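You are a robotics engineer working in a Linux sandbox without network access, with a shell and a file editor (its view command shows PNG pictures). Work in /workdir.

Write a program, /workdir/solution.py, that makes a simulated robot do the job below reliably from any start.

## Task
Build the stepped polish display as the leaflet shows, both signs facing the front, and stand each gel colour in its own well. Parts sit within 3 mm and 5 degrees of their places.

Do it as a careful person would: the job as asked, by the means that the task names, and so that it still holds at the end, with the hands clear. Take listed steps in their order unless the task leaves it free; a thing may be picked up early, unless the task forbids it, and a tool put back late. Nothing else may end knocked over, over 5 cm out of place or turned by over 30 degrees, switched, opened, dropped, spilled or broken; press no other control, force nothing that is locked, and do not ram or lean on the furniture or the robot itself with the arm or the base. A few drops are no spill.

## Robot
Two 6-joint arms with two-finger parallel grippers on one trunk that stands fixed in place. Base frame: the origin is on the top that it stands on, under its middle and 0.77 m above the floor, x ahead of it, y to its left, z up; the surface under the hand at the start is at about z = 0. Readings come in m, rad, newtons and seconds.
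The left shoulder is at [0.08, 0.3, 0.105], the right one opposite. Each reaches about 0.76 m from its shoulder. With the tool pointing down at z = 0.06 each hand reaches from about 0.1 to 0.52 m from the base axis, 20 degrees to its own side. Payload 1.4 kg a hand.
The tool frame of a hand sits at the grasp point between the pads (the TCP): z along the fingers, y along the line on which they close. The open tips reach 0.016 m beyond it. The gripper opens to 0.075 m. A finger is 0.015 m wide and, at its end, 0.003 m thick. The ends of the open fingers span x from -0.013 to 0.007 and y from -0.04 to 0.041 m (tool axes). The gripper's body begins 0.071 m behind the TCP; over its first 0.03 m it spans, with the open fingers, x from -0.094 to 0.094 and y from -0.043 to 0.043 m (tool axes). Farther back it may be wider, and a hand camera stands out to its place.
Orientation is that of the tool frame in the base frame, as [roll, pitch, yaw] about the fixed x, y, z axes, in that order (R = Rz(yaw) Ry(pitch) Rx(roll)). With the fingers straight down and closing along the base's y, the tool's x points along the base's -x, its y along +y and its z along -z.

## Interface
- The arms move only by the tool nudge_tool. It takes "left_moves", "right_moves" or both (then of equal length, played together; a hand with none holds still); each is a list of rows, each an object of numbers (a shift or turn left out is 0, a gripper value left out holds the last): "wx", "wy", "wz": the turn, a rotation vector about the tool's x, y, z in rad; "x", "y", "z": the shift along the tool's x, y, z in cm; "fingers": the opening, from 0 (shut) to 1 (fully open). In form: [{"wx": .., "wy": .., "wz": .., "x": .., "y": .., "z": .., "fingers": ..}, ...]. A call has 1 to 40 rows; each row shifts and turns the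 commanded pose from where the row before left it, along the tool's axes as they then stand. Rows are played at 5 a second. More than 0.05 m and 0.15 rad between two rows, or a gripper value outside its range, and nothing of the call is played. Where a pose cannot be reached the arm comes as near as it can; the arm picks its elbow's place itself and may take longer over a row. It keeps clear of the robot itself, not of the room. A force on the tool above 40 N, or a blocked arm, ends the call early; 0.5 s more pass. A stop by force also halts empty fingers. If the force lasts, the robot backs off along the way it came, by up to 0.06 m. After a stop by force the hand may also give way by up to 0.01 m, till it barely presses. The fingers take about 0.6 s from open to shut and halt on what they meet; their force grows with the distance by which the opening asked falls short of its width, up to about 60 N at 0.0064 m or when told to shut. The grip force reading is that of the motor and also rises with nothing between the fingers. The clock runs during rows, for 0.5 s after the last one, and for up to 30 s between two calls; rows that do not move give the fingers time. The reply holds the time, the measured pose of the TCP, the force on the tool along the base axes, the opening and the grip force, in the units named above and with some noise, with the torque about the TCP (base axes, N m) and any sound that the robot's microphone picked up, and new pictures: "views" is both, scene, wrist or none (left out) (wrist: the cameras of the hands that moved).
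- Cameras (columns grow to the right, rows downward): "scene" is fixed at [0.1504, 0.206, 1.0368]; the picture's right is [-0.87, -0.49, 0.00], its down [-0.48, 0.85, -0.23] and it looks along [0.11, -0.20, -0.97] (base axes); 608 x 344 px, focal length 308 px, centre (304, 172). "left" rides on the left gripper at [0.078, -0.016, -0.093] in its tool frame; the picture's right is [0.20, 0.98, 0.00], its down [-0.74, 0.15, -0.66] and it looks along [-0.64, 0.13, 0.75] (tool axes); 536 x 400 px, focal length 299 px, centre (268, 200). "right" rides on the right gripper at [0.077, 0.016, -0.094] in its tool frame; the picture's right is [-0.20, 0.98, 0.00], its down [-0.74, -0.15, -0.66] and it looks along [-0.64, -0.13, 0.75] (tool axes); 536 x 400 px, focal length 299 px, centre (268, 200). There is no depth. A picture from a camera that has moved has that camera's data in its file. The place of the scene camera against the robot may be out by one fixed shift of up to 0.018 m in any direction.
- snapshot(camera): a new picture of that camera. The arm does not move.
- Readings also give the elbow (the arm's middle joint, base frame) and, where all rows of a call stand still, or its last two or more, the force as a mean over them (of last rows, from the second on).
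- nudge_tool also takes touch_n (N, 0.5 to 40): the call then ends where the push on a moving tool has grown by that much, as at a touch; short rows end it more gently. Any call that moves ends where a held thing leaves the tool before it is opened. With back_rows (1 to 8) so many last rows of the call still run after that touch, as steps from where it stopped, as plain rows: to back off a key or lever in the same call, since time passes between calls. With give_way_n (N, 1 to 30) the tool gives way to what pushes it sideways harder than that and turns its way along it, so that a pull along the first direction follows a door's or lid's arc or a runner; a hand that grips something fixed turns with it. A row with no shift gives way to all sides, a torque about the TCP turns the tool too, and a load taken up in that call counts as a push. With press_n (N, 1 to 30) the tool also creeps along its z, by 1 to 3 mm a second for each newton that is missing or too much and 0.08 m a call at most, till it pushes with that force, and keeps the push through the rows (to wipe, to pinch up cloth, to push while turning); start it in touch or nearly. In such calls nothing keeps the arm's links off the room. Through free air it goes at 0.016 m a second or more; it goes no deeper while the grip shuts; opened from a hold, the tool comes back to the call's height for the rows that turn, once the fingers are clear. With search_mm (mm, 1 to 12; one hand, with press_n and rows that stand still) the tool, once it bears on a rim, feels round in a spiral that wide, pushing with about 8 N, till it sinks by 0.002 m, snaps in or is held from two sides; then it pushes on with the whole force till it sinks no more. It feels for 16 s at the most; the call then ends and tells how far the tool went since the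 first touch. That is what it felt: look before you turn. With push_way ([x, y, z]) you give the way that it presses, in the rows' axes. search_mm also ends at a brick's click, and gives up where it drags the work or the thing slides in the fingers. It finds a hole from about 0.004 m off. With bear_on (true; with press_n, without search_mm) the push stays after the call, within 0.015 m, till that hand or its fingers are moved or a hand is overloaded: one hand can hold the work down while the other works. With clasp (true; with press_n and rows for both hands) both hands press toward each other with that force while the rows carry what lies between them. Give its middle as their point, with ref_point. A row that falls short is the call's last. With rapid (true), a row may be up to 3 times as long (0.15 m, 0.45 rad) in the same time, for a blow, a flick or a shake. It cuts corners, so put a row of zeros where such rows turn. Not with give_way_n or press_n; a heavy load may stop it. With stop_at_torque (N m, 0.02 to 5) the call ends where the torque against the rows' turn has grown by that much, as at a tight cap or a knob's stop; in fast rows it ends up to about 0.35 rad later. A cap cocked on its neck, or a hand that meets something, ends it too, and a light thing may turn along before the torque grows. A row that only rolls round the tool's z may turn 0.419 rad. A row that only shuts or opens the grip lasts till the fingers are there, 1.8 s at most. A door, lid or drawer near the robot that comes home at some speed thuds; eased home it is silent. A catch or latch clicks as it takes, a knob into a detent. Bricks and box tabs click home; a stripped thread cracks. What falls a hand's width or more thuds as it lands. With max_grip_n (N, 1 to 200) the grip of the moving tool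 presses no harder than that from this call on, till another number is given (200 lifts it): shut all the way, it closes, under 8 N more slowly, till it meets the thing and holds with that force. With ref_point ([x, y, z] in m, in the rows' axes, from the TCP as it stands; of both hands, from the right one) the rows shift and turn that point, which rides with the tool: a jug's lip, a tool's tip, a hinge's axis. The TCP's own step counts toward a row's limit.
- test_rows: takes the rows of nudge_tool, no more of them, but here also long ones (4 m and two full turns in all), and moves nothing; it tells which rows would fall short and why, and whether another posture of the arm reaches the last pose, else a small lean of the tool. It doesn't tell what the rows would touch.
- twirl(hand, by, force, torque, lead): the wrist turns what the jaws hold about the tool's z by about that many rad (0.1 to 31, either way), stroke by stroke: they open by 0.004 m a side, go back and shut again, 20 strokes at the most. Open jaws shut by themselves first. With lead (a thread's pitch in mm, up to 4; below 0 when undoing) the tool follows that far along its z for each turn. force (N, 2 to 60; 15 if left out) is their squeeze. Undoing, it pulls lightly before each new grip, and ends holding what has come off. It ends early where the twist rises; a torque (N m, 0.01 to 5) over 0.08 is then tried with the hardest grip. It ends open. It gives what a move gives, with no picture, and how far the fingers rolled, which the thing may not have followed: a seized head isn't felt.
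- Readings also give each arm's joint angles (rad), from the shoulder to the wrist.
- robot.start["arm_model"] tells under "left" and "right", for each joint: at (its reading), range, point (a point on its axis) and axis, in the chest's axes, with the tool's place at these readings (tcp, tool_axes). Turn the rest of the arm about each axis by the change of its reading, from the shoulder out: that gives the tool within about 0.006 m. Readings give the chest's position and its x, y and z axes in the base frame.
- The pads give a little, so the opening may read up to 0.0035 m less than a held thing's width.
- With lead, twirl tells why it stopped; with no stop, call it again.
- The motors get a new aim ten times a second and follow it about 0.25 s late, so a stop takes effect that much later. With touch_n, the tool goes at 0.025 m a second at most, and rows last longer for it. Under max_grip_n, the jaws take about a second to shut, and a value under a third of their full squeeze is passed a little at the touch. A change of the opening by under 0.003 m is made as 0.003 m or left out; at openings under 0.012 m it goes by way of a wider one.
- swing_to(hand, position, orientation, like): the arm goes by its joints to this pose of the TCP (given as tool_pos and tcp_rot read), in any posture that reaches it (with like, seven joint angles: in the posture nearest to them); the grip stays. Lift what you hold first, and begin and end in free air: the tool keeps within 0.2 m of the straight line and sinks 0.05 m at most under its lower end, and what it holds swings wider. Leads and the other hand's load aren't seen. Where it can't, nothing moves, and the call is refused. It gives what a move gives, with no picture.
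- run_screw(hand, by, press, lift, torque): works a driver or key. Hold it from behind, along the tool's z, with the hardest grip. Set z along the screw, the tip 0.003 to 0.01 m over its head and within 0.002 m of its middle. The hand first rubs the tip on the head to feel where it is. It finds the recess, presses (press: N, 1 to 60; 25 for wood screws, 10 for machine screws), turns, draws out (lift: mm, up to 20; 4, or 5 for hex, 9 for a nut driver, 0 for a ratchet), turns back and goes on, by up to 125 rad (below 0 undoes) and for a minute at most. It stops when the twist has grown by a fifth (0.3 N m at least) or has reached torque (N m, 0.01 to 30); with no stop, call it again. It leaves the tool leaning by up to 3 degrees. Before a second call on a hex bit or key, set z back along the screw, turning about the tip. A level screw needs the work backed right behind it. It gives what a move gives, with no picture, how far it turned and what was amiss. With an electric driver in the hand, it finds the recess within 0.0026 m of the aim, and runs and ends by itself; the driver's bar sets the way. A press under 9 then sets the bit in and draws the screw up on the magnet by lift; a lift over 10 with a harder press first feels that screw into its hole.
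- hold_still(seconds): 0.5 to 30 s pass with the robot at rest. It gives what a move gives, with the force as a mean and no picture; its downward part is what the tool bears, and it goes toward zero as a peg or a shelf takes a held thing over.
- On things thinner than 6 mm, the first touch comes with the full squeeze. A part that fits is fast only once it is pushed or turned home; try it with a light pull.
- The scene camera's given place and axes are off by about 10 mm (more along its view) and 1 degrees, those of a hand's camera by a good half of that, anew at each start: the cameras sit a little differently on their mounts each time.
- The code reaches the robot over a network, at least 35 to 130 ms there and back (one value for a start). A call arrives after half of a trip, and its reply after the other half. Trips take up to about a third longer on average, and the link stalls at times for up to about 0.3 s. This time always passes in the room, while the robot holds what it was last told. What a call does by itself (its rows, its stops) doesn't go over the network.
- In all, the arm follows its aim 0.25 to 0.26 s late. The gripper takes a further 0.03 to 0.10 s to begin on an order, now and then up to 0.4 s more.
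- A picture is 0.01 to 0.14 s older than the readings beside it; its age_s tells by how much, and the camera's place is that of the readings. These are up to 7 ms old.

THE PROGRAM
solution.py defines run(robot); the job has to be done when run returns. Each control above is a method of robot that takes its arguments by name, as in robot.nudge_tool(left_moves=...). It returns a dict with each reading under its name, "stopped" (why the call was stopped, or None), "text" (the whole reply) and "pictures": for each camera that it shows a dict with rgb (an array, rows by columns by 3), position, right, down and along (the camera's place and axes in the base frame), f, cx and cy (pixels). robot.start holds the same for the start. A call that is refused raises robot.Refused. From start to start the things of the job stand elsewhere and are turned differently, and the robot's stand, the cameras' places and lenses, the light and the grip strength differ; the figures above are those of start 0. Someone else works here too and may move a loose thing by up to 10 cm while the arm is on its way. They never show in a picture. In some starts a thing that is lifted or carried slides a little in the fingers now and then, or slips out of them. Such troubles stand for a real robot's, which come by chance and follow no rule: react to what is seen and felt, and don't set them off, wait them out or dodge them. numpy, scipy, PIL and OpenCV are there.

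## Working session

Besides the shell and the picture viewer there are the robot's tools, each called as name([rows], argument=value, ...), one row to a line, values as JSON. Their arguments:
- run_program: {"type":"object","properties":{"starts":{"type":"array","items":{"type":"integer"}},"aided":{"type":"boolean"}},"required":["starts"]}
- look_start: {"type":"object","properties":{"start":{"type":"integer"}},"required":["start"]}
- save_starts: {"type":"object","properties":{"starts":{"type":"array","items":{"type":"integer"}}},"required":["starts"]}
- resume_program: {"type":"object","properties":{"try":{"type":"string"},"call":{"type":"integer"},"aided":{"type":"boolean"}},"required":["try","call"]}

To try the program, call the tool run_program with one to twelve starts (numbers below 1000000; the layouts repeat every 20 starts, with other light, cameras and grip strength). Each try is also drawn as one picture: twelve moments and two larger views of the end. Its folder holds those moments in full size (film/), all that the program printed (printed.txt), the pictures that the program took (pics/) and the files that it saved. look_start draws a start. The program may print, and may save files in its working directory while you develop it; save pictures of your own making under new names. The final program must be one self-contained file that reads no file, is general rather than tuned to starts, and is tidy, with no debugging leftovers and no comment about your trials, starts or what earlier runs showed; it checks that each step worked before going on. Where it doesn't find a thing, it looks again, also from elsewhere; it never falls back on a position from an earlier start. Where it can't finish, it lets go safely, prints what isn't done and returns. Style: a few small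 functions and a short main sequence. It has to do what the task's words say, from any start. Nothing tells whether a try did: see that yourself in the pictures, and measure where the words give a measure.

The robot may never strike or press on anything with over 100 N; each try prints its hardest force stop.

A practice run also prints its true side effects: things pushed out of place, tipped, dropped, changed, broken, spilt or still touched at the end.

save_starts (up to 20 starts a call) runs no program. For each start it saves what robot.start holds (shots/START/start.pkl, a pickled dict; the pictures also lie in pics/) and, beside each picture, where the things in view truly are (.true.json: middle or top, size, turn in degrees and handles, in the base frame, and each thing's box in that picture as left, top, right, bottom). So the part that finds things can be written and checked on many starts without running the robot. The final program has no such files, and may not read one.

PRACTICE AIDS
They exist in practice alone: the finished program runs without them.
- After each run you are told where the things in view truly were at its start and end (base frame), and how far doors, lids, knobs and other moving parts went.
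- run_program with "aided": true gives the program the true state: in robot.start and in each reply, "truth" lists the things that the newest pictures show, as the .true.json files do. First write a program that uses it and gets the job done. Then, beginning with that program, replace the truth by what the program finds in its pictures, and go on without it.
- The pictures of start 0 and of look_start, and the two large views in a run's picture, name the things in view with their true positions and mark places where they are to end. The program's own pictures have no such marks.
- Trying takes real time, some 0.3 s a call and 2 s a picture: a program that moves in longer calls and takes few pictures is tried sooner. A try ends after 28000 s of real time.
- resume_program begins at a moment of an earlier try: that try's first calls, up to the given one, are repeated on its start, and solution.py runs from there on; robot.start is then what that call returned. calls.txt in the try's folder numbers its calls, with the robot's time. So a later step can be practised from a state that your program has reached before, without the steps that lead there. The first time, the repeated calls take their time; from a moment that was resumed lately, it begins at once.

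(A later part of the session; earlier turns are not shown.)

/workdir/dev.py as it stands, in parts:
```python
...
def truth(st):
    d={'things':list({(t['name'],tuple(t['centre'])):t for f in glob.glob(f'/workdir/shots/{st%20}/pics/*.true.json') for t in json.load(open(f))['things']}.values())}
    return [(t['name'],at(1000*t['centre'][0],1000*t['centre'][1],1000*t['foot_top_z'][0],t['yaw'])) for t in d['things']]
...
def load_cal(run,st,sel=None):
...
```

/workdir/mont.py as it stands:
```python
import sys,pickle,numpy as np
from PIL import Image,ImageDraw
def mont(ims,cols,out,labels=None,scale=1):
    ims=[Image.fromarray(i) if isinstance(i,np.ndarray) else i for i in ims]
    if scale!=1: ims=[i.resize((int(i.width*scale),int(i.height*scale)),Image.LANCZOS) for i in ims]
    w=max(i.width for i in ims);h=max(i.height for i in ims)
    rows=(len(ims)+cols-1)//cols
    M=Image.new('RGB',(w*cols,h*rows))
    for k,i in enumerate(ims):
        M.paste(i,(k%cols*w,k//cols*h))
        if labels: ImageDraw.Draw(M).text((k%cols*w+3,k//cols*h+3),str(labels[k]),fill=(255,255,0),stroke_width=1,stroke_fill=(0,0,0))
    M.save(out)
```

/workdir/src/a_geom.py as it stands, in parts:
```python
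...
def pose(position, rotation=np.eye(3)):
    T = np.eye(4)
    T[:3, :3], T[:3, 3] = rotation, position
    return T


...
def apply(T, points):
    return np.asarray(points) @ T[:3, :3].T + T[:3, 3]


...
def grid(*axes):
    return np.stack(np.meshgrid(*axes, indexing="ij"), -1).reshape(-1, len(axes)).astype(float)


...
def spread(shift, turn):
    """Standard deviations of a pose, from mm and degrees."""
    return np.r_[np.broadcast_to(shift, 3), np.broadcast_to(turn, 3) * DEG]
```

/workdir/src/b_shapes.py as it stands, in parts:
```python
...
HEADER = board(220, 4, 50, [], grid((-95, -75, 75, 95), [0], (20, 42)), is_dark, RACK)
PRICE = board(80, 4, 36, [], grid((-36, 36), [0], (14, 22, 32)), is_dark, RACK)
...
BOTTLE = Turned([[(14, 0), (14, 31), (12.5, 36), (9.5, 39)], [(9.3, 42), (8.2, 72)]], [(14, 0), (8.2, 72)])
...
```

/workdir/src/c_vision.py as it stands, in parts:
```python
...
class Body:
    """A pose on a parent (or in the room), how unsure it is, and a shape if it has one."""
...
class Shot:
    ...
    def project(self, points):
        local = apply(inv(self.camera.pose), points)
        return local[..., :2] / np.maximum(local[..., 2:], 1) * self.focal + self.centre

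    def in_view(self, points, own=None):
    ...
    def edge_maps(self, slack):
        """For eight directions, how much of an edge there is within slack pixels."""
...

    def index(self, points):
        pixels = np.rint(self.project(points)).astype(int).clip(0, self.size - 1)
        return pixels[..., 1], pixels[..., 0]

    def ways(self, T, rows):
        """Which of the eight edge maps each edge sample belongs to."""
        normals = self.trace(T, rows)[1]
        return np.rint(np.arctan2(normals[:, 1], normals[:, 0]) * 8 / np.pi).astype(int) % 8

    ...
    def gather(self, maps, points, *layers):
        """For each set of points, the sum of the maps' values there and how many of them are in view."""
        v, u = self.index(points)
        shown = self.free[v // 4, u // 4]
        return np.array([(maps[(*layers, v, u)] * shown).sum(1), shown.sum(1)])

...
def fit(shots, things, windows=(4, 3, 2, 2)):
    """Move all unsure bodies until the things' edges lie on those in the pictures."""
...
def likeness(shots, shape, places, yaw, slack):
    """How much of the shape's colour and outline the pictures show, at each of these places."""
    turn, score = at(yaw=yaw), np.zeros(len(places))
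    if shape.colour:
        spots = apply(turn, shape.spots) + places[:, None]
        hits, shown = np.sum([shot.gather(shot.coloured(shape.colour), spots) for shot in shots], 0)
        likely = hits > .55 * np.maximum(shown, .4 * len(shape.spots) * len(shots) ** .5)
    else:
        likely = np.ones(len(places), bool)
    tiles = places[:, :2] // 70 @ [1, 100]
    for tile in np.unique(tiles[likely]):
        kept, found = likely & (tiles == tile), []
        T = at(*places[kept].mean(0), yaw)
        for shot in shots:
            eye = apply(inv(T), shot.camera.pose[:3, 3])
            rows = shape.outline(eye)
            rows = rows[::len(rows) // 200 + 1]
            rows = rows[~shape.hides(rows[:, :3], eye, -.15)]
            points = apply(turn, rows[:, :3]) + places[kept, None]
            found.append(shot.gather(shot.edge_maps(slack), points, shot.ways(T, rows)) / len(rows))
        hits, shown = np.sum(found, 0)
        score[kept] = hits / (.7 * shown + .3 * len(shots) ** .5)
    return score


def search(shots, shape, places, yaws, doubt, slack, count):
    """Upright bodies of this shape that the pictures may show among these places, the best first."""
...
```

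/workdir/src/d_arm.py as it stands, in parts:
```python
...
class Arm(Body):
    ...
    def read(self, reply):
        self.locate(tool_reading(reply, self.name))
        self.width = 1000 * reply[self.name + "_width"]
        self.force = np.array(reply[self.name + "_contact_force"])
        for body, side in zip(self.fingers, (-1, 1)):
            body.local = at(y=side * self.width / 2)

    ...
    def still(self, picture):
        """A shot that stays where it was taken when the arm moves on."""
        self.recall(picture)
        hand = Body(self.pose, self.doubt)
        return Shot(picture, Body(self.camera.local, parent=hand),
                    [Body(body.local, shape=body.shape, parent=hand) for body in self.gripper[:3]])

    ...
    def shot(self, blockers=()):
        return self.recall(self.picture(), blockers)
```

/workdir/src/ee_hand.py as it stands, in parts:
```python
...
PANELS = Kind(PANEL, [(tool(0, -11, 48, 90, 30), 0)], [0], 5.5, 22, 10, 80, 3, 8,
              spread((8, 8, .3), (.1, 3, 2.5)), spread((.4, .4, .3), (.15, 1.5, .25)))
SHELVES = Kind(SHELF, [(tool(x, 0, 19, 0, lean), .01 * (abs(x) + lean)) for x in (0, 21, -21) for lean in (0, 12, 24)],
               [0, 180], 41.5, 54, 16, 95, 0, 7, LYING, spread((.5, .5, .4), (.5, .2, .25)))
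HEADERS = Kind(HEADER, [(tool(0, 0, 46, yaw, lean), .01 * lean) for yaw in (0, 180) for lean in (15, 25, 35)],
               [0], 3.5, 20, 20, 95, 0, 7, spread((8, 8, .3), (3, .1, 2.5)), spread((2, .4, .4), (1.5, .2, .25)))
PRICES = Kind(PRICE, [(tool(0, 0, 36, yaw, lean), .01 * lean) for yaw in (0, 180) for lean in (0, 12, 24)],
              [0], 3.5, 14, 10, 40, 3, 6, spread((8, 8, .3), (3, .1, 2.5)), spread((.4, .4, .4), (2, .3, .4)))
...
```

```bash
cd /workdir && cat src/ee_hand.py src/f_base.py
```

```text
# ---------------------------------------------------------------- finding a way

LYING = spread((8, 8, 0), (0, 0, 2.5))
IN_JAWS = spread((2, .12, 2), (.15, 2, .15))


class Cell:
    """The arms and all that is known of the things on the table."""

    def __init__(self, robot):
        self.left, self.right = self.arms = Arm(robot, "left"), Arm(robot, "right")
        self.base, self.things = None, []

    def other(self, arm):
        return self.right if arm is self.left else self.left

    def without(self, *bodies):
        return [thing for thing in self.things if thing not in bodies]

    def shot(self, arm):
        return arm.shot(self.things + self.other(arm).gripper)


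def clearances(cloud, poses, things):
    """How near these points of a hand come to the table and the things at each pose, up to 20 mm."""
    placed = [(inv(thing.pose), thing.shape, apply(thing.pose, thing.shape.corners)) for thing in things]
    boxes = np.reshape([(corners.min(0) - 20, corners.max(0) + 20) for _, _, corners in placed], (-1, 2, 3))
    for T in poses:
        points = apply(T, cloud)
        near = ((boxes[:, 0] < points.max(0)) & (boxes[:, 1] > points.min(0))).all(1)
        yield min([20, points[:, 2].min()] + [shape.distance(apply(back, points))
                                              for back, shape, _ in itertools.compress(placed, near)])


def choose(options, opening, obstacles):
    """Cost and plan of the best option (cost, arm, poses, plan): clear of the obstacles and well in reach."""
    rated = []
    for cost, arm, poses, plan in options:
        slack = min(arm.motors(T)[1] for T in poses)
        room = min(clearances(arm.cloud(opening), poses, obstacles)) if slack > .04 else 0
        if room > 1.5:
            rated.append((cost - min(slack / .2, 1) - 2 * min(room / 10, 1), len(rated), arm, poses, plan, slack, room))
    for cost, _, arm, poses, plan, slack, room in sorted(rated)[:12]:
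        if arm.can_reach(poses):
            CHOSE[cost] = (arm.name, P(poses[-1]), round(slack, 2), round(room, 1))
            return cost, plan
    return np.inf, None


def raised(arm, T, rise, back):
    """The pose higher and nearer to the arm's foot, leaning as much more as its reach needs."""
    T = pose(up(rise)[:3, 3] + back * (arm.pivots[0] - T[:3, 3]) * [1, 1, 0]) @ T
    for lean in (0, 10, 20, 30):
        leaning = moved(T, [0, 0, 0, 0, -lean * DEG, 0])
        if arm.motors(leaning)[1] > .04:
            break
    return leaning


def go(cell, arm, goal, opening=None):
    """Swing to the goal by the shortest of several ways that keeps the hand and its load clear."""
    cloud = arm.cloud(max(arm.width, opening or 0))
    if arm.load:
        cloud = np.vstack([cloud, apply(inv(arm.pose) @ arm.load.pose, arm.load.shape.cloud)])
    obstacles, ends = cell.without(arm.load), (arm.expected, goal)
    rooms, best, way = list(clearances(cloud, ends, obstacles)), -7, None
    detours = [(0, 0), (30, 0), (60, 0), (100, 0), (30, .25), (70, .25), (120, .25), (150, 0), (60, .45), (150, .4)]
    for pair in sorted(itertools.product(detours, repeat=2), key=lambda pair: np.sum(np.multiply(pair, [1, 300]))):
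        stops = [raised(arm, T, *detour) for T, detour in zip(ends, pair) if detour[0]] + [goal]
        solved = [arm.motors(T) for T in stops]
        if min(slack for _, slack in solved) <= 0:
            continue
        angles, margin = [arm.angles] + [q for q, _ in solved], np.inf
        poses = [arm.truly(q) for a, b in zip(angles, angles[1:]) for q in np.linspace(a, b, int(50 * abs(b - a).max()) + 2)]
        for T, room in zip(poses, clearances(cloud, poses, obstacles)):
            wanted = min(15, *[r - 1 + .15 * norm((T - end)[:3, 3]) for r, end in zip(rooms, ends)])
            margin = min(margin, room - wanted if room > min(3, min(rooms) - 1) else -np.inf)
            if margin <= best:
                break
        if margin > best:
            best, way, _pair = margin, stops, pair
        if best >= 0:
            break
    if way is None:
        LOG('NO WAY', P(ends[0]), P(goal), rooms)
        raise Failed(f"no free way for the {arm.name} hand")
    LOG('go', arm.name, P(goal), _pair, best, np.round(rooms)) if best < 0 else 0
    arm.travel(*way, opening=opening)


# ---------------------------------------------------------------- taking and placing

def reach_for(cell, arm, thing, grasp, opening):
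    """Bring the open hand down to the grasp, looking twice on the way."""
    go(cell, arm, up(50) @ thing.pose @ grasp, opening)
    for reach, rise in ((15, 20), (4, 11)):
        shot = cell.shot(arm)
        hone([shot], thing, reach)
        LOG('reach', P(thing.pose), thing.support, thing.seen, shots=[shot], things=[thing])
        if thing.support < .6:
            raise Failed("it is not where it was")
        arm.settle(up(rise) @ thing.pose @ grasp, .8, 1 + 2 * (rise < 20))
    arm.slide(thing.pose @ grasp, 4)


def take(arm, thing, grasp, width, force=200):
    arm.grip(0, force)
    slip = offset(thing.pose @ grasp, arm.pose)
    LOG('take', arm.width, slip / spread(1, 1))
    if abs(arm.width - width) > 3.2:
        raise Failed("the fingers missed it")
    jaws = Body(moved(np.eye(4), -slip * [1, 0, 1, 0, 1, 0]), IN_JAWS, parent=arm)
    thing.local, thing.doubt, thing.parent, arm.load = inv(grasp), np.zeros(6), jaws, thing


def let_go(arm, thing, opening, doubt, parent=None):
    arm.relax()
    thing.attach(parent, doubt)
    arm.load = None
    arm.grip(opening)


def holding(arm, T):
    """The tool pose that brings the held thing to T."""
    return T @ inv(arm.load.pose) @ arm.pose


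def displaced(seat, tip, far, near):
    """The pose that leaves a part's ends, at plus and minus tip, this far from their places."""
    return seat @ pose(np.add(far, near) / 2, rot(np.cross(tip, np.subtract(far, near)) / (2 * tip @ tip)))


def astray(part, seat, point):
    """How far this point of the part is from its place, in the seat's axes."""
    return apply(inv(seat) @ part.pose, point) - point


def peck(arm, seat, end, rim, place, poses):
    """Lower one end of the held part at spot after spot round its place until it sinks past the rim."""
    bias = np.zeros(2)
    for k in range(24):
        spot = place + .38 * k ** .5 * np.array([np.cos(2.4 * k), np.sin(2.4 * k)])
        lifted, pressed = (arm.aim(holding(arm, poses(np.r_[spot + bias, rim + z]))) for z in (2.5, -4))
        rise = [up(6.5) @ arm.command] * 0
        arm.play(arm.line(arm.command, lifted, 4) + [lifted] + arm.line(lifted, pressed, 2.3))
        miss = astray(arm.load, seat, end)
        PECKS.append(np.r_[miss[:2] - place, miss[2] - rim].round(1).tolist())
        if miss[2] < rim - 1.3:
            return True
        bias = np.clip(bias + .5 * (spot - miss[:2]), -2, 2)
    return False


def insert(cell, arm, kind, seat, mates):
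    """Line the held part up by sight, feel its far end in, then its near end, and push it home."""
    part, rim = arm.load, kind.depth
    facing = (inv(part.pose) @ arm.pose)[:3, 0] * [-1, -1, 0]
    facing = facing / norm(facing)
    tip, inset, slope = kind.half * facing, -kind.inset * facing[:2], np.array([0, 0, kind.slope])
    for height in (8, 4):
        shot = cell.shot(arm)
        if height == 8:
            hone([shot], part, 5)
            hone([shot], mates[0], 8)
        fit([shot], mates + [part])
        LOG('align', offset(seat(), part.pose) / spread(1, 1), [round(t.support, 2) for t in mates + [part]], shots=[shot], things=mates + [part])
        hover = np.r_[inset, rim + height - 1]
        arm.settle(holding(arm, displaced(seat(), tip, hover, hover + slope)), .6, 2)
    PECKS.clear()
    ok = peck(arm, seat(), tip, rim, inset, lambda far: displaced(seat(), tip, far, far + slope))
    LOG('  far', ok, PECKS); PECKS.clear()
    if not ok:
        return False
    far = np.r_[astray(part, seat(), tip)[:2] - 1.3 * inset, max(rim - 6, 0)]
    if kind.slope:
        ok = peck(arm, seat(), -tip, rim, -.3 * inset, lambda near: displaced(seat(), tip, far + facing * (facing @ (near - far)), near))
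        LOG('  near', ok, PECKS)
        if not ok:
            return False
    for extra in (2, 4, 7):
        ends = [astray(part, seat(), end) * [1, 1, 0] - [0, 0, extra] for end in (tip, -tip)]
        arm.slide(holding(arm, displaced(seat(), tip, *ends)), 3)
        LOG('  push', astray(part, seat(), tip), astray(part, seat(), -tip), arm.force)
        if max(astray(part, seat(), end)[2] for end in (tip, -tip)) < 1.2:
            return True
    return False


Kind = collections.namedtuple("Kind", "shape grasps turns width opening depth half inset slope loose snug")
PANELS = Kind(PANEL, [(tool(0, -11, 48, 90, 30), 0)], [0], 5.5, 22, 10, 80, 3, 8,
              spread((8, 8, .3), (.1, 3, 2.5)), spread((.4, .4, .3), (.15, 1.5, .25)))
SHELVES = Kind(SHELF, [(tool(x, 0, 19, 0, lean), .01 * (abs(x) + lean)) for x in (0, 21, -21) for lean in (0, 12, 24)],
               [0, 180], 41.5, 54, 16, 95, 0, 7, LYING, spread((.5, .5, .4), (.5, .2, .25)))
HEADERS = Kind(HEADER, [(tool(0, 0, 46, yaw, lean), .01 * lean) for yaw in (0, 180) for lean in (15, 25, 35)],
               [0], 3.5, 20, 20, 95, 0, 7, spread((8, 8, .3), (3, .1, 2.5)), spread((2, .4, .4), (1.5, .2, .25)))
PRICES = Kind(PRICE, [(tool(0, 0, 36, yaw, lean), .01 * lean) for yaw in (0, 180) for lean in (0, 12, 24)],
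              [0], 3.5, 14, 10, 40, 3, 6, spread((8, 8, .3), (3, .1, 2.5)), spread((.4, .4, .4), (2, .3, .4)))


def plan(cell, arm, kind, part, seat):
    """The best grasp, with the turns of the part and of its seat that go with it."""
    plans, obstacles = [], cell.without(part)
    for grasp, cost in kind.grasps:
        ends = [choose([(cost, arm, [up(z) @ T @ at(yaw=turn) @ grasp for z in (rise, rise / 2, 0)], at(yaw=turn))
                        for turn in kind.turns], kind.opening, obstacles)
                for T, rise in ((part.pose, 50), (seat, kind.depth + 20))]
        plans.append((ends[0][0] + ends[1][0], grasp, ends[0][1], ends[1][1], [e[0] for e in ends]))
    cost, *best, _c = min(plans, key=lambda entry: entry[0])
    LOG('plan', P(best[0]), [CHOSE.get(c) for c in _c])
    if cost == np.inf:
        raise Failed("no grasp fits")
    return best


def mount(cell, arm, kind, part, seat, mates):
    """Take a part from where it is and put it in its seat."""
    grasp, own_turn, seat_turn = plan(cell, arm, kind, part, seat())
    part.local = part.local @ own_turn
    reach_for(cell, arm, part, grasp, kind.opening)
    take(arm, part, grasp, kind.width)
    arm.slide(up(16) @ arm.pose, 4)
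    arm.slide(up(24) @ arm.pose)
    shot = cell.shot(arm)
    hone([shot], part, 5)
    LOG('held', part.support, part.seen, offset(np.eye(4), part.parent.local) / spread(1, 1), shots=[shot], things=[part])
    go(cell, arm, holding(arm, up(kind.depth + 20) @ seat() @ seat_turn))
    for _ in range(3):
        if insert(cell, arm, kind, lambda: seat() @ seat_turn, mates):
            break
        arm.slide(holding(arm, up(kind.depth + 15) @ seat() @ seat_turn), 4)
    else:
        raise Failed("it did not go in")
    let_go(arm, part, kind.opening, kind.snug, cell.base)
    part.local = part.local @ inv(seat_turn)
    arm.slide(up(kind.depth + 20) @ arm.pose, 8)
    shot = cell.shot(arm)
    fit([shot], mates + [part])
    LOG('free', offset(seat(), part.pose) / spread(1, 1), [round(t.support, 2) for t in mates + [part]], shots=[shot], things=mates + [part])


# ---------------------------------------------------------------- the base

SURVEY = ((205, 125, 165, 48, 12), (190, 140, 125, 45, 26), (220, 70, 130, 5, 5),
          (171, 45, 150, 81, 19), (290, 125, 125, 105, 0), (270, 70, 150, 155, -32))


def mirrored(arm, x, y, z, yaw, lean):
    """A pose of the left hand, or its mirror image for the right one."""
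    return tool(x, arm.side * y, z, -arm.side * yaw, lean)


def park(cell, arm):
    go(cell, arm, mirrored(arm, 230, 300, 200, 10, 22))
    if arm.width < 70:
        arm.grip(75)


def survey(cell):
    """Look at the middle of the table with both hands; gives the base and the free lane it lies in."""
    arms, views = cell.arms, []
    for arm in arms:
        park(cell, arm)
    for arm in arms:
        for view in SURVEY:
            arm.travel(mirrored(arm, *view))
            views.append((arm, arm.picture()))
        park(cell, arm)
        calibrate_camera(arm, [picture for owner, picture in views if owner is arm])
    resting = [arm.reading for arm in arms]
    base, seen_by = calibrate(views)
    if min(seen_by.count(arm) for arm in arms) < 2:
        raise Failed("the base was not found")
    lane = free_lane(views, base[1, 3])
    for arm, reading in zip(arms, resting):
        arm.locate(reading)
        arm.doubt = spread(1.5, .35)
    return Body(base, LYING, BASE), lane


def free_lane(views, middle):
    """The right and left limits of the bare wood between the trays."""
    across, wood = np.arange(-300, 300, 2.), []
    points = grid(across, np.arange(220, 400, 6), [4])[:, [1, 0, 2]]
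    for arm, picture in views:
        shot = arm.recall(picture)
        r, g, b = shot.image[shot.index(points)].T
        wood.append(np.where(shot.in_view(points), np.where((r > 1.15 * b) & (g > b), 1, -1), 0))
    taken = across[(np.sum(wood, 0).reshape(len(across), -1) < 0).mean(1) > .3]
    return max([-300, *taken[taken < middle - 80]]), min([300, *taken[taken > middle + 80]])


def rim_grasps():
    """One finger in a long slot and one outside the base."""
    for side, y, facing, lean in itertools.product((-1, 1), (8, -45, 60), (90, -90), (0, 15)):
        yield tool(side * 109.25, y, 25, facing, lean), .02 * lean + .004 * abs(y - 8)


def plan_stroke(cell, start, goal, pivot):
    """The arm, grasp and way that bring the base nearest to its goal in one go."""
    turn = wrap(heading(goal) - heading(start))
    turns = [turn + 90 * k for k in sorted(range(-4, 5), key=lambda k: abs(wrap(90 * k))) if abs(turn + 90 * k) < 215]
    for turn in turns:
        way = [start, up(55) @ start]
        if abs(turn) > 12:
            way += [at(*pivot, 55, heading(start) + share * turn) for share in np.linspace(0, 1, 7)]
        way += [at(*goal[:2, 3], height, heading(start) + turn) for height in (55, 0)]
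        _, plan = choose([(cost, arm, [T @ grasp for T in way[1:2] + way], (arm, grasp, way))
                          for arm in cell.arms for grasp, cost in rim_grasps()], 26, cell.things[1:])
        if plan:
            return plan
    raise Failed("the base cannot be reached")


def turn_base(cell, lane):
    """Set the base down between the trays with its front to the robot."""
    base = cell.base
    goal = at(255, np.clip(np.clip(np.mean(lane), -40, 30), lane[0] + 130, lane[1] - 130), 0, -90)
    pivot = 255, max(lane[0] + 166, np.mean(lane))
    for _ in range(5):
        if norm(offset(base.pose, goal) / spread(10, 4)) < 1:
            return
        arm, grasp, way = plan_stroke(cell, base.pose, goal, pivot)
        reach_for(cell, arm, base, grasp, 25.5)
        take(arm, base, grasp, 21.5)
        for start, end in zip(way[:-2], way[1:-1]):
            count = int(norm(offset(start, end) / spread(25, 16))) + 1
            for k in range(1, count + 1):
                arm.slide(moved(start, offset(start, end) * k / count) @ grasp)
                arm.learn(1)
        arm.lead = np.zeros(6)
        arm.slide(way[-1] @ grasp, 5)
        let_go(arm, base, 25.5, LYING)
        base.local = at(*base.pose[:2, 3], 0, heading(base.pose))
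        arm.slide(up(50) @ arm.pose, 10)
        hone([cell.shot(arm)], base, 12)
        park(cell, arm)
    raise Failed("the base did not come to its place")
```

```bash
cd /workdir && cat dbg.py ex6.py ex9.py f1.py dev.py build.sh mo.py
```

```text
import pickle,os,json,glob
np.set_printoptions(precision=2,suppress=True,linewidth=200,legacy='1.25')
def P(T): return '(%.1f %.1f %.1f y%.1f t%.1f)'%(*T[:3,3],heading(T),tilt(T))
_n=[0]
def _overlay(shot,things,s=1.5):
    im=cv2.resize(shot.rgb.astype(np.uint8),None,fx=s,fy=s,interpolation=cv2.INTER_CUBIC).copy()
    for t in things:
        r=shot.edges(t)
        if not len(r):continue
        px,n=shot.trace(t.pose,r);m=shot.match(t.pose,r,2);ok=(m[2]>.1)&(abs(((m[0]-px)*n).sum(1))<.9)
        for u,o in zip(px,ok): cv2.circle(im,tuple(int(v) for v in np.round(((u+.5)*s-.5)*16)),10,(0,255,0) if o else (255,0,0),-1,cv2.LINE_AA,4)
    return im
def LOG(*a,shots=(),things=()):
    tag=''
    if shots:
        _n[0]+=1;tag='#%d'%_n[0]
        cv2.imwrite('o%03d.jpg'%_n[0],np.hstack([_overlay(s,things) for s in shots])[...,::-1],[cv2.IMWRITE_JPEG_QUALITY,92])
    with open('log.txt','a') as f: print(tag,*[round(x,2) if isinstance(x,float) else x for x in a],file=f)
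def truths(robot_start_no):
    d={(t['name'],tuple(t['centre'])):t for f in glob.glob(f'/workdir/shots/{robot_start_no%20}/pics/*.true.json') for t in json.load(open(f))['things']}
    return [(t['name'],at(1000*t['centre'][0],1000*t['centre'][1],1000*t['foot_top_z'][0],t['yaw'])) for t in d.values()]
def which(base):
    return min(range(20),key=lambda s:norm(offset(dict(truths(s))['display base'],base)/spread(1,1)))
PECKS=[];CHOSE={}

def run(robot):
    cell=Cell(robot)
    cell.base,lane=survey(cell);base=cell.base;cell.things.append(base)
    st=which(base.pose);LOG(st,P(base.pose),lane)
    T=truths(st)
    panels=sorted([Body(T,PANELS.loose,PANEL) for n,T in T if n=='side panel'],key=lambda b:-b.pose[1,3])
    shelves=sorted([Body(T,LYING,SHELF) for n,T in T if n=='bottle shelf'],key=lambda b:-b.pose[0,3])
    header,price=Body(dict(T)['header sign'],HEADERS.loose,HEADER),Body(dict(T)['price sign'],PRICES.loose,PRICE)
    cell.things+=panels+shelves+[header,price]+[Body(T,LYING,BOTTLE) for n,T in T if 'gel' in n]
    turn_base(cell,lane);LOG('base',P(base.pose))
    base.doubt=spread((2,2,0),(0,0,.7))
    def across(y,z,drop):
        a,b=[apply(p.pose,[0,y,z]) for p in panels]
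        return at(*((a+b)/2-[0,0,drop]),np.arctan2(*(b-a)[1::-1])/DEG)
    for k,(panel,side) in enumerate(zip(panels,(-1,1))):
        mount(cell,cell.right,PANELS,panel,lambda:base.pose@at(95*side,8,6),[base]+panels[:k])
    park(cell,cell.right)
    for k,(shelf,(y,z)) in enumerate(zip(shelves,STEPS)):
        mount(cell,cell.left,SHELVES,shelf,lambda:across(y,z+16,16),[base]+panels+shelves[:k])
    park(cell,cell.left)
    mount(cell,cell.right,HEADERS,header,lambda:across(69,165,20),panels+[base]+shelves)
    park(cell,cell.right)
    mount(cell,cell.left,PRICES,price,lambda:base.pose@at(0,-87,6),[base]+panels+shelves)
    park(cell,cell.left)

SIDE=((260,170,230,26,-105),(260,210,230,26,-70),(260,370,230,26,-105),(200,450,230,26,105),(270,330,230,26,80),(230,300,215,18,0))
def side(arm,x,y,z,lean,roll):
    T=at(x,arm.side*y,z);return tool(x,arm.side*y,z,arm.bearing(T),lean)@at(yaw=arm.side*roll)
def run(robot):
    cell=Cell(robot);log={}
    for arm in cell.arms: park(cell,arm)
    for arm in cell.arms:
        log[arm.name]=[]
        for v in SURVEY:
            arm.travel(mirrored(arm,*v));log[arm.name].append(arm.picture())
        park(cell,arm)
        for v in SIDE:
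            try: arm.travel(side(arm,*v))
            except Failed as e: LOG(v,e)
            log[arm.name].append(arm.picture())
        park(cell,arm)
    st=dict(robot.start)
    pickle.dump((st,log),open('log.pkl','wb'))
exec(open('dev.py').read())
K={'panel':(PANELS,'right',4,np.arange(-180,180,5.),2,'side panel'),'shelf':(SHELVES,'left',12,np.arange(0,180,4.),3,'bottle shelf'),
'header':(HEADERS,'right',4,np.arange(0,180,3.),1,'header sign'),'price':(PRICES,'left',4,np.arange(0,180,6.),1,'price sign'),
'bottle':(PANELS._replace(shape=BOTTLE,loose=spread((6,6,.5),0)),'right',4,np.zeros(1),12,'gel')}
for what in sys.argv[1].split(','):
  kind,side,z,yaws,n,name=K[what]
  for st in map(int,sys.argv[2:] or (101,102,104,106,108,109,113)):
    arms,log,base=load_cal(20,st);arm=arms[side=='right'];arm.doubt=spread(1.5,.35)
    shots=[arm.still(p) for p in log[side][6:]]
    t=time.time()
    step=4 if what=='bottle' else 6
    places=grid(np.arange(130,500,step),arm.side*np.arange(100,640,step),[z])
    f=search(shots,kind.shape,places,yaws,kind.loose,3,n+4)
    T=[t for nm,t in truth(st) if name in nm]
    print(what,st,'%.1fs'%(time.time()-t),*['[%.2f %.2f n%d e%.0f]'%(b.likeness,b.support,b.seen,min(norm((b.pose-t)[:3,3]) for t in T)) for b in f])
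import glob,pickle,time,json,sys
for f in sorted(glob.glob('/workdir/src/*.py')): exec(compile(open(f).read(),f,'exec'))
from mont import mont
np.set_printoptions(precision=2,suppress=True,linewidth=200)
def overlay(shot,things,s=1.5,gamma=1):
    im=cv2.resize((255*(shot.rgb/255)**gamma).astype(np.uint8),None,fx=s,fy=s,interpolation=cv2.INTER_CUBIC).copy()
    for t in things:
        r=shot.edges(t)
        if not len(r):continue
        px,n=shot.trace(t.pose,r);m=shot.match(t.pose,r,2);ok=(m[2]>.1)&(abs(((m[0]-px)*n).sum(1))<.9)
        for u,o in zip(px,ok): cv2.circle(im,tuple(np.round(((u+.5)*s-.5)*16).astype(int)),10,(0,255,0) if o else (255,0,0),-1,cv2.LINE_AA,4)
    return im

class R: pass
def truth(st):
    d={'things':list({(t['name'],tuple(t['centre'])):t for f in glob.glob(f'/workdir/shots/{st%20}/pics/*.true.json') for t in json.load(open(f))['things']}.values())}
    return [(t['name'],at(1000*t['centre'][0],1000*t['centre'][1],1000*t['foot_top_z'][0],t['yaw'])) for t in d['things']]
def P(T): return '(%.1f %.1f %.1f y%.1f t%.1f)'%(*T[:3,3],heading(T),tilt(T))
def load_cal(run,st,sel=None):
    import os
    start,log=pickle.load(open(f'/workdir/runs/{run:03d}_start{st}/log.pkl','rb'))
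    r=R();r.start=start;arms=[Arm(r,n) for n in ('left','right')];f=f'/workdir/runs/{run:03d}_start{st}/cal.pkl'
    if not os.path.exists(f):
        sel=sel or [0,1,3,8,12,14]
        for a in arms: calibrate_camera(a,[log[a.name][k] for k in sel])
        base,who=calibrate([(a,log[a.name][k]) for a in arms for k in sel])
        pickle.dump((base,[(a.errors,a.camera.local) for a in arms]),open(f,'wb'))
    base,c=pickle.load(open(f,'rb'))
    for a,(e,cam) in zip(arms,c): a.adopt(e);a.camera.local=cam
    return arms,log,base
def LOG(*a,**k): pass
#!/bin/bash
cat src/*.py dbg.py $1 > solution.py
cat >> solution.py <<'F'

_run=run
def run(robot):
    import traceback
    try: _run(robot)
    except BaseException as e: LOG('CRASH',traceback.format_exc()[-900:]);print('CRASH',str(e)[:100])
F
python3 -c "exec(open('solution.py').read())"
import sys,cv2,numpy as np
run=sys.argv[1];ims=[cv2.imread(f'runs/{run}/o{int(k):03d}.jpg') for k in sys.argv[2:]]
ims=[cv2.putText(im,k,(8,28),0,1,(0,255,255),2) for im,k in zip(ims,sys.argv[2:])]
cols=2 if len(ims)<=4 else 3
if len(ims)>4: ims=[cv2.resize(i,None,fx=.667,fy=.667,interpolation=cv2.INTER_AREA) for i in ims]
while len(ims)%cols: ims.append(0*ims[0])
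cv2.imwrite('v/m.png',np.vstack([np.hstack(ims[i:i+cols]) for i in range(0,len(ims),cols)]))
```

```bash
cd /workdir && cat > s1.py <<'E'
exec(open('dev.py').read())
st=int(sys.argv[1]);side=sys.argv[2]
arms,log,base=load_cal(20,st)
ims=[p['rgb'][...,::-1] for p in log[side][6:]]
cv2.imwrite('v/m.png',np.vstack([np.hstack(ims[:3]),np.hstack(ims[3:])]))
E
python3 s1.py 101 right; cp v/m.png v/m1.png; python3 s1.py 109 left; cp v/m.png v/m2.png
```

```text
(no output)
```

View /workdir/v/m1.png

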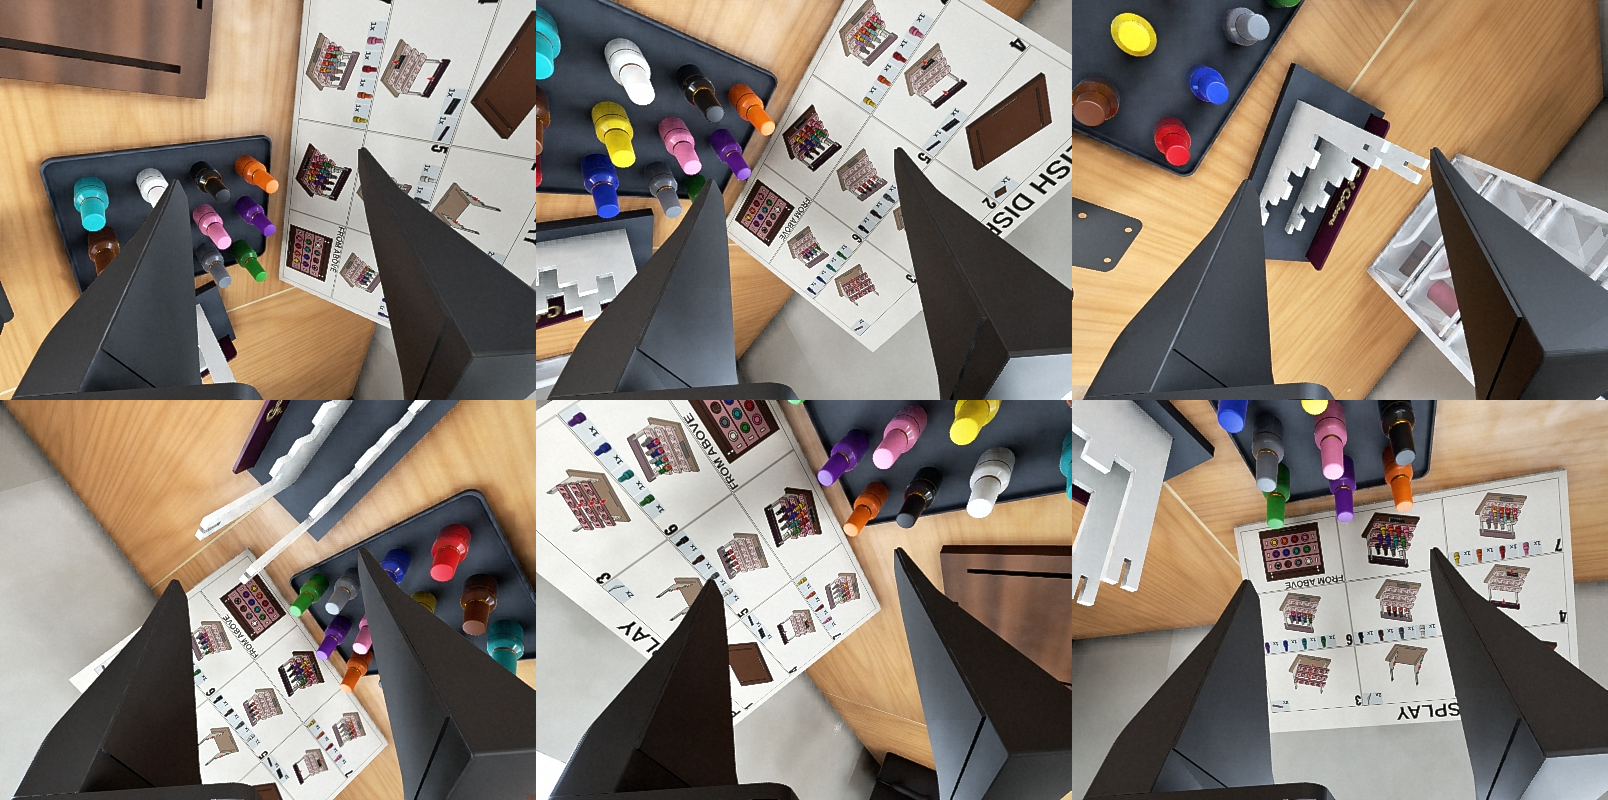

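View /workdir/v/m2.png

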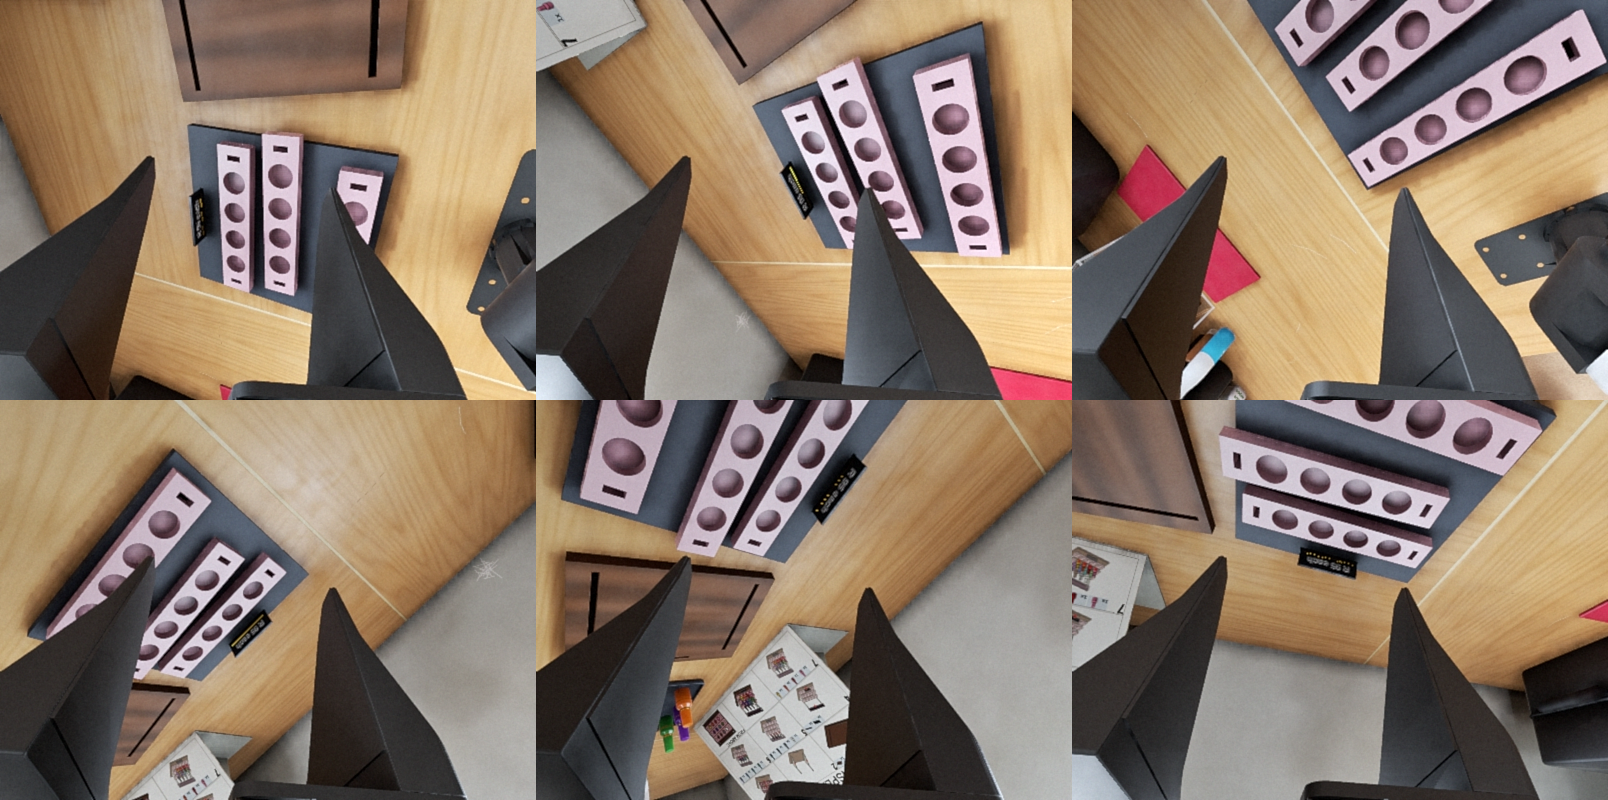

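```bash
cd /workdir && python3 - <<'E'
import re
s=open('src/c_vision.py').read()
s=s.replace('''            found.append(shot.gather(shot.edge_maps(slack), points, shot.ways(T, rows)) / len(rows))
''','''            found.append(shot.gather(shot.clean_maps(slack), points, shot.ways(T, rows)) / len(rows))
''')
s=s.replace('''    def index(self, points):''','''    def clean_maps(self, slack):
        """The edge maps, marked down where the picture is busy with edges of all directions."""
        if -slack not in self.maps:
            maps = self.edge_maps(slack)
            self.maps[-slack] = maps - BUSY[0] * np.roll(maps, 4, 0)
        return self.maps[-slack]

    def index(self, points):''')
open('src/c_vision.py','w').write(s)
E
cat > f1.py <<'E'
exec(open('dev.py').read())
BUSY=[float(sys.argv[2])]
K={'panel':(PANELS,'right',4,np.arange(-180,180,5.),2,'side panel'),'shelf':(SHELVES,'left',12,np.arange(0,180,4.),3,'bottle shelf'),
'header':(HEADERS,'right',4,np.arange(0,180,3.),1,'header sign'),'price':(PRICES,'left',4,np.arange(0,180,6.),1,'price sign'),
'bottle':(PANELS._replace(shape=BOTTLE,loose=spread((6,6,.5),0)),'right',4,np.zeros(1),12,'gel')}
for what in sys.argv[1].split(','):
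  kind,side,z,yaws,n,name=K[what]
  for st in map(int,sys.argv[3:] or (101,102,104,106,108,109,113)):
    arms,log,base=load_cal(20,st);arm=arms[side=='right'];arm.doubt=spread(1.5,.35)
    shots=[arm.still(p) for p in log[side][6:]]
    t=time.time()
    step=4 if what=='bottle' else 6
    places=grid(np.arange(130,500,step),arm.side*np.arange(100,640,step),[z])
    f=search(shots,kind.shape,places,yaws,kind.loose,3,n+8)
    T=[t for nm,t in truth(st) if name in nm]
    f.sort(key=lambda b:-b.likeness)
    print(what,st,'%.0fs'%(time.time()-t),*['%.0f/%.0f/e%.0f'%(100*b.likeness,100*b.support,min(norm((b.pose-t)[:3,3]) for t in T)) for b in f])
E
export OMP_NUM_THREADS=1
(python3 f1.py bottle,panel 0 101 102 108 113 > v/a.txt &  python3 f1.py bottle,panel 0.7 101 102 108 113 > v/b.txt; wait); cat v/a.txt v/b.txt
```

```text
bottle 101 3s 108/91/e1 108/88/e1 105/83/e2 102/59/e107 102/75/e57 101/62/e89 99/86/e50 98/60/e95 96/85/e2 95/60/e116 95/83/e3 94/58/e105 94/57/e134 94/56/e166 94/54/e139 94/92/e2 93/58/e94 93/53/e104 93/62/e128 93/72/e1
bottle 102 2s 110/86/e1 108/92/e1 103/86/e1 103/89/e1 102/89/e57 101/89/e1 100/58/e130 99/93/e1 98/93/e1 97/77/e58 96/54/e127 96/53/e135 95/61/e124 94/60/e118 92/59/e116 90/57/e139 88/59/e136 88/91/e0 87/51/e116 87/49/e139
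bottle 108 2s 110/90/e2 110/89/e1 108/89/e2 107/88/e1 106/89/e1 105/87/e1 104/77/e56 102/96/e56 99/89/e58 99/85/e1 97/90/e58 81/39/e26 80/54/e19 79/43/e29 77/38/e42 76/95/e2 76/42/e29 76/47/e13 76/41/e28 74/44/e41
bottle 113 3s 111/88/e1 108/84/e1 107/76/e52 107/86/e1 104/90/e1 104/84/e57 104/86/e57 104/92/e1 104/80/e1 103/85/e57 103/83/e1 103/75/e1 85/49/e17 80/41/e28 77/37/e17 75/50/e20 75/40/e65 74/46/e39 73/44/e18 72/32/e45
panel 101 13s 86/92/e1 84/45/e272 83/49/e306 83/41/e269 82/47/e289 82/47/e262 81/46/e308 80/42/e268 80/42/e309 80/43/e304
panel 102 9s 95/92/e1 86/88/e1 80/46/e262 80/41/e256 79/42/e255 79/37/e237 79/45/e273 78/42/e269 77/40/e255 77/42/e226
panel 108 5s 93/59/e6 91/72/e2 75/34/e16 74/40/e34 69/30/e18 69/37/e7 67/35/e15 66/29/e8 66/31/e129 66/33/e16
panel 113 7s 97/87/e2 91/82/e1 70/35/e224 70/45/e14 70/43/e25 69/47/e135 68/36/e19 68/34/e243 68/39/e1 68/34/e18
bottle 101 3s 84/91/e1 81/72/e1 78/85/e2 75/92/e2 74/74/e1 73/88/e1 71/75/e57 70/87/e58 67/83/e2 63/84/e56 60/86/e50 57/83/e3 55/43/e106 47/48/e91 46/36/e128 44/47/e128 42/35/e135 42/41/e20 42/50/e119 42/61/e94
bottle 102 2s 90/89/e1 87/89/e1 82/93/e1 78/92/e1 77/92/e1 74/86/e1 72/91/e0 70/86/e1 67/77/e58 64/89/e57 63/86/e57 62/94/e57 58/46/e126 56/43/e136 48/38/e143 45/39/e128 45/45/e32 44/49/e132 43/42/e115 42/41/e123
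bottle 108 2s 96/90/e2 94/89/e2 87/88/e1 84/89/e1 84/96/e56 76/90/e58 72/77/e56 71/89/e1 71/87/e1 64/90/e2 59/85/e1 59/89/e58 45/35/e29 45/48/e54 45/42/e29 44/35/e167 44/39/e26 43/38/e183 43/39/e26 42/41/e28
bottle 113 3s 92/89/e1 90/92/e1 89/86/e57 84/83/e1 81/84/e1 80/85/e57 79/90/e1 71/75/e1 70/76/e52 68/86/e1 66/84/e57 62/80/e1 45/37/e17 45/46/e16 41/40/e65 40/35/e23 39/42/e23 37/32/e49 37/41/e28 36/26/e123
panel 101 12s 59/79/e1 52/66/e5 51/62/e12 46/29/e139 46/46/e35 45/45/e15 44/48/e21 44/60/e5 43/45/e116 41/35/e26
panel 102 9s 61/92/e1 53/88/e1 45/37/e250 44/47/e26 42/33/e234 42/47/e12 40/30/e317 40/39/e238 39/34/e314 39/38/e15
panel 108 5s 59/80/e9 57/72/e2 49/37/e136 44/34/e16 44/40/e34 43/35/e141 41/26/e31 40/41/e138 40/25/e154 39/37/e7
panel 113 7s 64/87/e2 58/82/e1 50/47/e135 43/36/e19 43/43/e20 41/36/e237 41/39/e1 39/38/e35 38/34/e18 38/35/e28
```

```bash
cd /workdir && export OMP_NUM_THREADS=1
(python3 f1.py shelf,header 0.7  > v/a.txt &  python3 f1.py price,panel 0.7 > v/b.txt; wait); cat v/a.txt v/b.txt
```

```text
shelf 101 4s 91/98/e0 79/93/e1 70/78/e42 69/97/e1 66/71/e42 63/71/e42 63/77/e41 63/76/e43 61/69/e42 60/69/e84 56/61/e19
shelf 102 4s 93/98/e1 84/98/e2 81/99/e1 73/74/e43 71/78/e43 71/73/e41 69/71/e41 66/71/e43 59/73/e41 59/63/e84 58/33/e3
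shelf 104 4s 98/99/e1 94/99/e2 87/96/e2 78/78/e43 73/76/e44 70/74/e41 68/74/e41 68/69/e44 63/69/e85 61/68/e40 60/60/e20
shelf 106 3s 93/95/e2 87/96/e2 81/92/e2 71/73/e44 68/71/e41 66/63/e44 64/69/e40 62/57/e18 60/68/e43 60/60/e21 57/71/e40
shelf 108 3s 98/98/e2 96/99/e2 88/93/e2 72/71/e43 71/72/e44 69/73/e41 69/75/e40 68/67/e41 63/65/e43 63/61/e21 60/34/e4
shelf 109 3s 97/98/e1 89/94/e0 70/69/e42 66/68/e42 64/37/e6 64/62/e38 61/57/e31 60/61/e42 58/61/e22 58/61/e84 55/34/e4
shelf 113 4s 94/99/e2 90/96/e2 89/98/e2 73/80/e41 69/81/e41 68/77/e41 67/73/e43 65/70/e43 65/70/e42 62/39/e14 62/73/e83
header 101 3s 58/63/e2 48/38/e214 45/49/e21 43/46/e21 39/37/e362 38/34/e377 38/44/e81 37/34/e307 37/32/e381
header 102 4s 79/78/e29 77/78/e29 73/72/e14 72/74/e43 69/68/e54 69/72/e66 65/70/e69 63/78/e79 60/38/e33
header 104 3s 79/57/e4 79/86/e2 71/78/e16 70/68/e15 51/47/e119 48/33/e334 47/44/e103 46/48/e127 44/48/e148
header 106 4s 67/74/e39 58/80/e45 56/72/e70 54/68/e10 52/55/e91 47/55/e96 47/41/e134 46/66/e111 46/55/e12
header 108 5s 83/81/e2 75/66/e17 74/78/e17 68/44/e36 64/51/e5 63/76/e70 63/76/e34 63/61/e92 58/38/e157
header 109 3s 78/58/e28 77/77/e3 71/64/e12 69/72/e51 67/79/e78 62/76/e98 58/74/e118 56/44/e100 55/43/e18
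header 113 3s 67/62/e35 65/62/e5 65/53/e38 63/51/e4 62/59/e51 61/34/e140 56/56/e75 56/37/e142 53/37/e139
price 101 2s 79/76/e0 78/62/e237 76/52/e164 76/57/e159 75/39/e152 75/45/e167 74/43/e108 73/46/e158 72/68/e236
price 102 2s 82/61/e86 80/66/e95 79/51/e86 79/85/e1 77/60/e86 75/44/e85 75/61/e108 75/39/e159 74/42/e91
price 104 2s 89/60/e233 86/61/e236 84/45/e236 84/72/e1 81/57/e227 80/70/e241 76/43/e233 76/53/e164 76/41/e234
price 106 2s 81/57/e87 81/51/e87 80/52/e231 78/40/e158 77/57/e157 77/52/e94 76/54/e88 76/53/e153 76/44/e164
price 108 2s 81/69/e1 80/43/e231 78/37/e160 78/53/e231 76/39/e159 76/44/e233 73/58/e159 73/52/e322 72/46/e163
price 109 2s 85/51/e237 84/59/e235 84/57/e230 83/39/e241 80/36/e239 79/63/e1 79/63/e152 78/66/e152 74/61/e155
price 113 2s 90/59/e162 83/48/e237 83/42/e168 82/40/e238 82/47/e173 81/72/e3 80/65/e163 79/61/e158 79/45/e240
panel 101 12s 59/79/e1 52/66/e5 51/62/e12 46/29/e139 46/46/e35 45/45/e15 44/48/e21 44/60/e5 43/45/e116 41/35/e26
panel 102 9s 61/92/e1 53/88/e1 45/37/e250 44/47/e26 42/33/e234 42/47/e12 40/30/e317 40/39/e238 39/34/e314 39/38/e15
panel 104 9s 60/82/e3 60/71/e3 52/52/e138 51/45/e136 50/50/e18 48/36/e109 48/41/e14 47/37/e230 47/38/e132 45/43/e93
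panel 106 9s 62/85/e1 54/82/e1 51/49/e12 51/39/e18 42/46/e17 42/30/e22 41/38/e10 41/34/e16 40/38/e21 39/33/e306
panel 108 5s 59/80/e9 57/72/e2 49/37/e136 44/34/e16 44/40/e34 43/35/e141 41/26/e31 40/41/e138 40/25/e154 39/37/e7
panel 109 9s 65/90/e0 58/85/e1 47/45/e20 45/48/e15 43/41/e12 42/40/e19 42/38/e104 39/39/e16 39/43/e243 39/43/e19
panel 113 7s 64/87/e2 58/82/e1 50/47/e135 43/36/e19 43/43/e20 41/36/e237 41/39/e1 39/38/e35 38/34/e18 38/35/e28
```

```bash
cd /workdir && export OMP_NUM_THREADS=1 && cat > s2.py <<'E'
exec(open('dev.py').read())
BUSY=[.7]
rows=[]
for st in (101,102,104,106,108,109,113):
    arms,log,base=load_cal(20,st);row=[]
    for name,side,shape,w,h,kind in(('price sign','left',PRICE,80,36,PRICES),('header sign','right',HEADER,220,50,HEADERS)):
        arm=arms[side=='right'];arm.doubt=spread(1.5,.35)
        shots=[arm.still(p) for p in log[side][6:]]
        b=Body(dict(truth(st))[name],kind.loose,shape);fit(shots,[b])
        pts=grid(np.arange(h+5,-5,-.5),np.arange(-w/2-5,w/2+5,.5));ims=[]
        for s in shots:
            eye=apply(inv(b.pose),s.camera.pose[:3,3]);P3=apply(b.pose,np.c_[pts[:,1],np.full(len(pts),2*np.sign(eye[1])),pts[:,0]])
            px=s.project(P3).astype(np.float32).reshape(2*(h+10),-1,2)
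            im=cv2.remap(s.rgb.astype(np.uint8),px,None,cv2.INTER_LINEAR)[...,::-1].copy()
            vis=s.in_view(P3).mean()*abs(eye[1])/norm(eye)
            cv2.putText(im,'F' if eye[1]<0 else 'B',(2,14),0,.5,(0,255,0),1)
            ims.append((vis,cv2.copyMakeBorder(im,0,120-im.shape[0],0,0,0)))
        row+=[i for _,i in sorted(ims,key=lambda a:-a[0])[:3 if w<100 else 2]]
    rows.append(np.hstack(row))
cv2.imwrite('v/m.png',np.vstack(rows))
E
python3 s2.py
```

```text
(no output)
```

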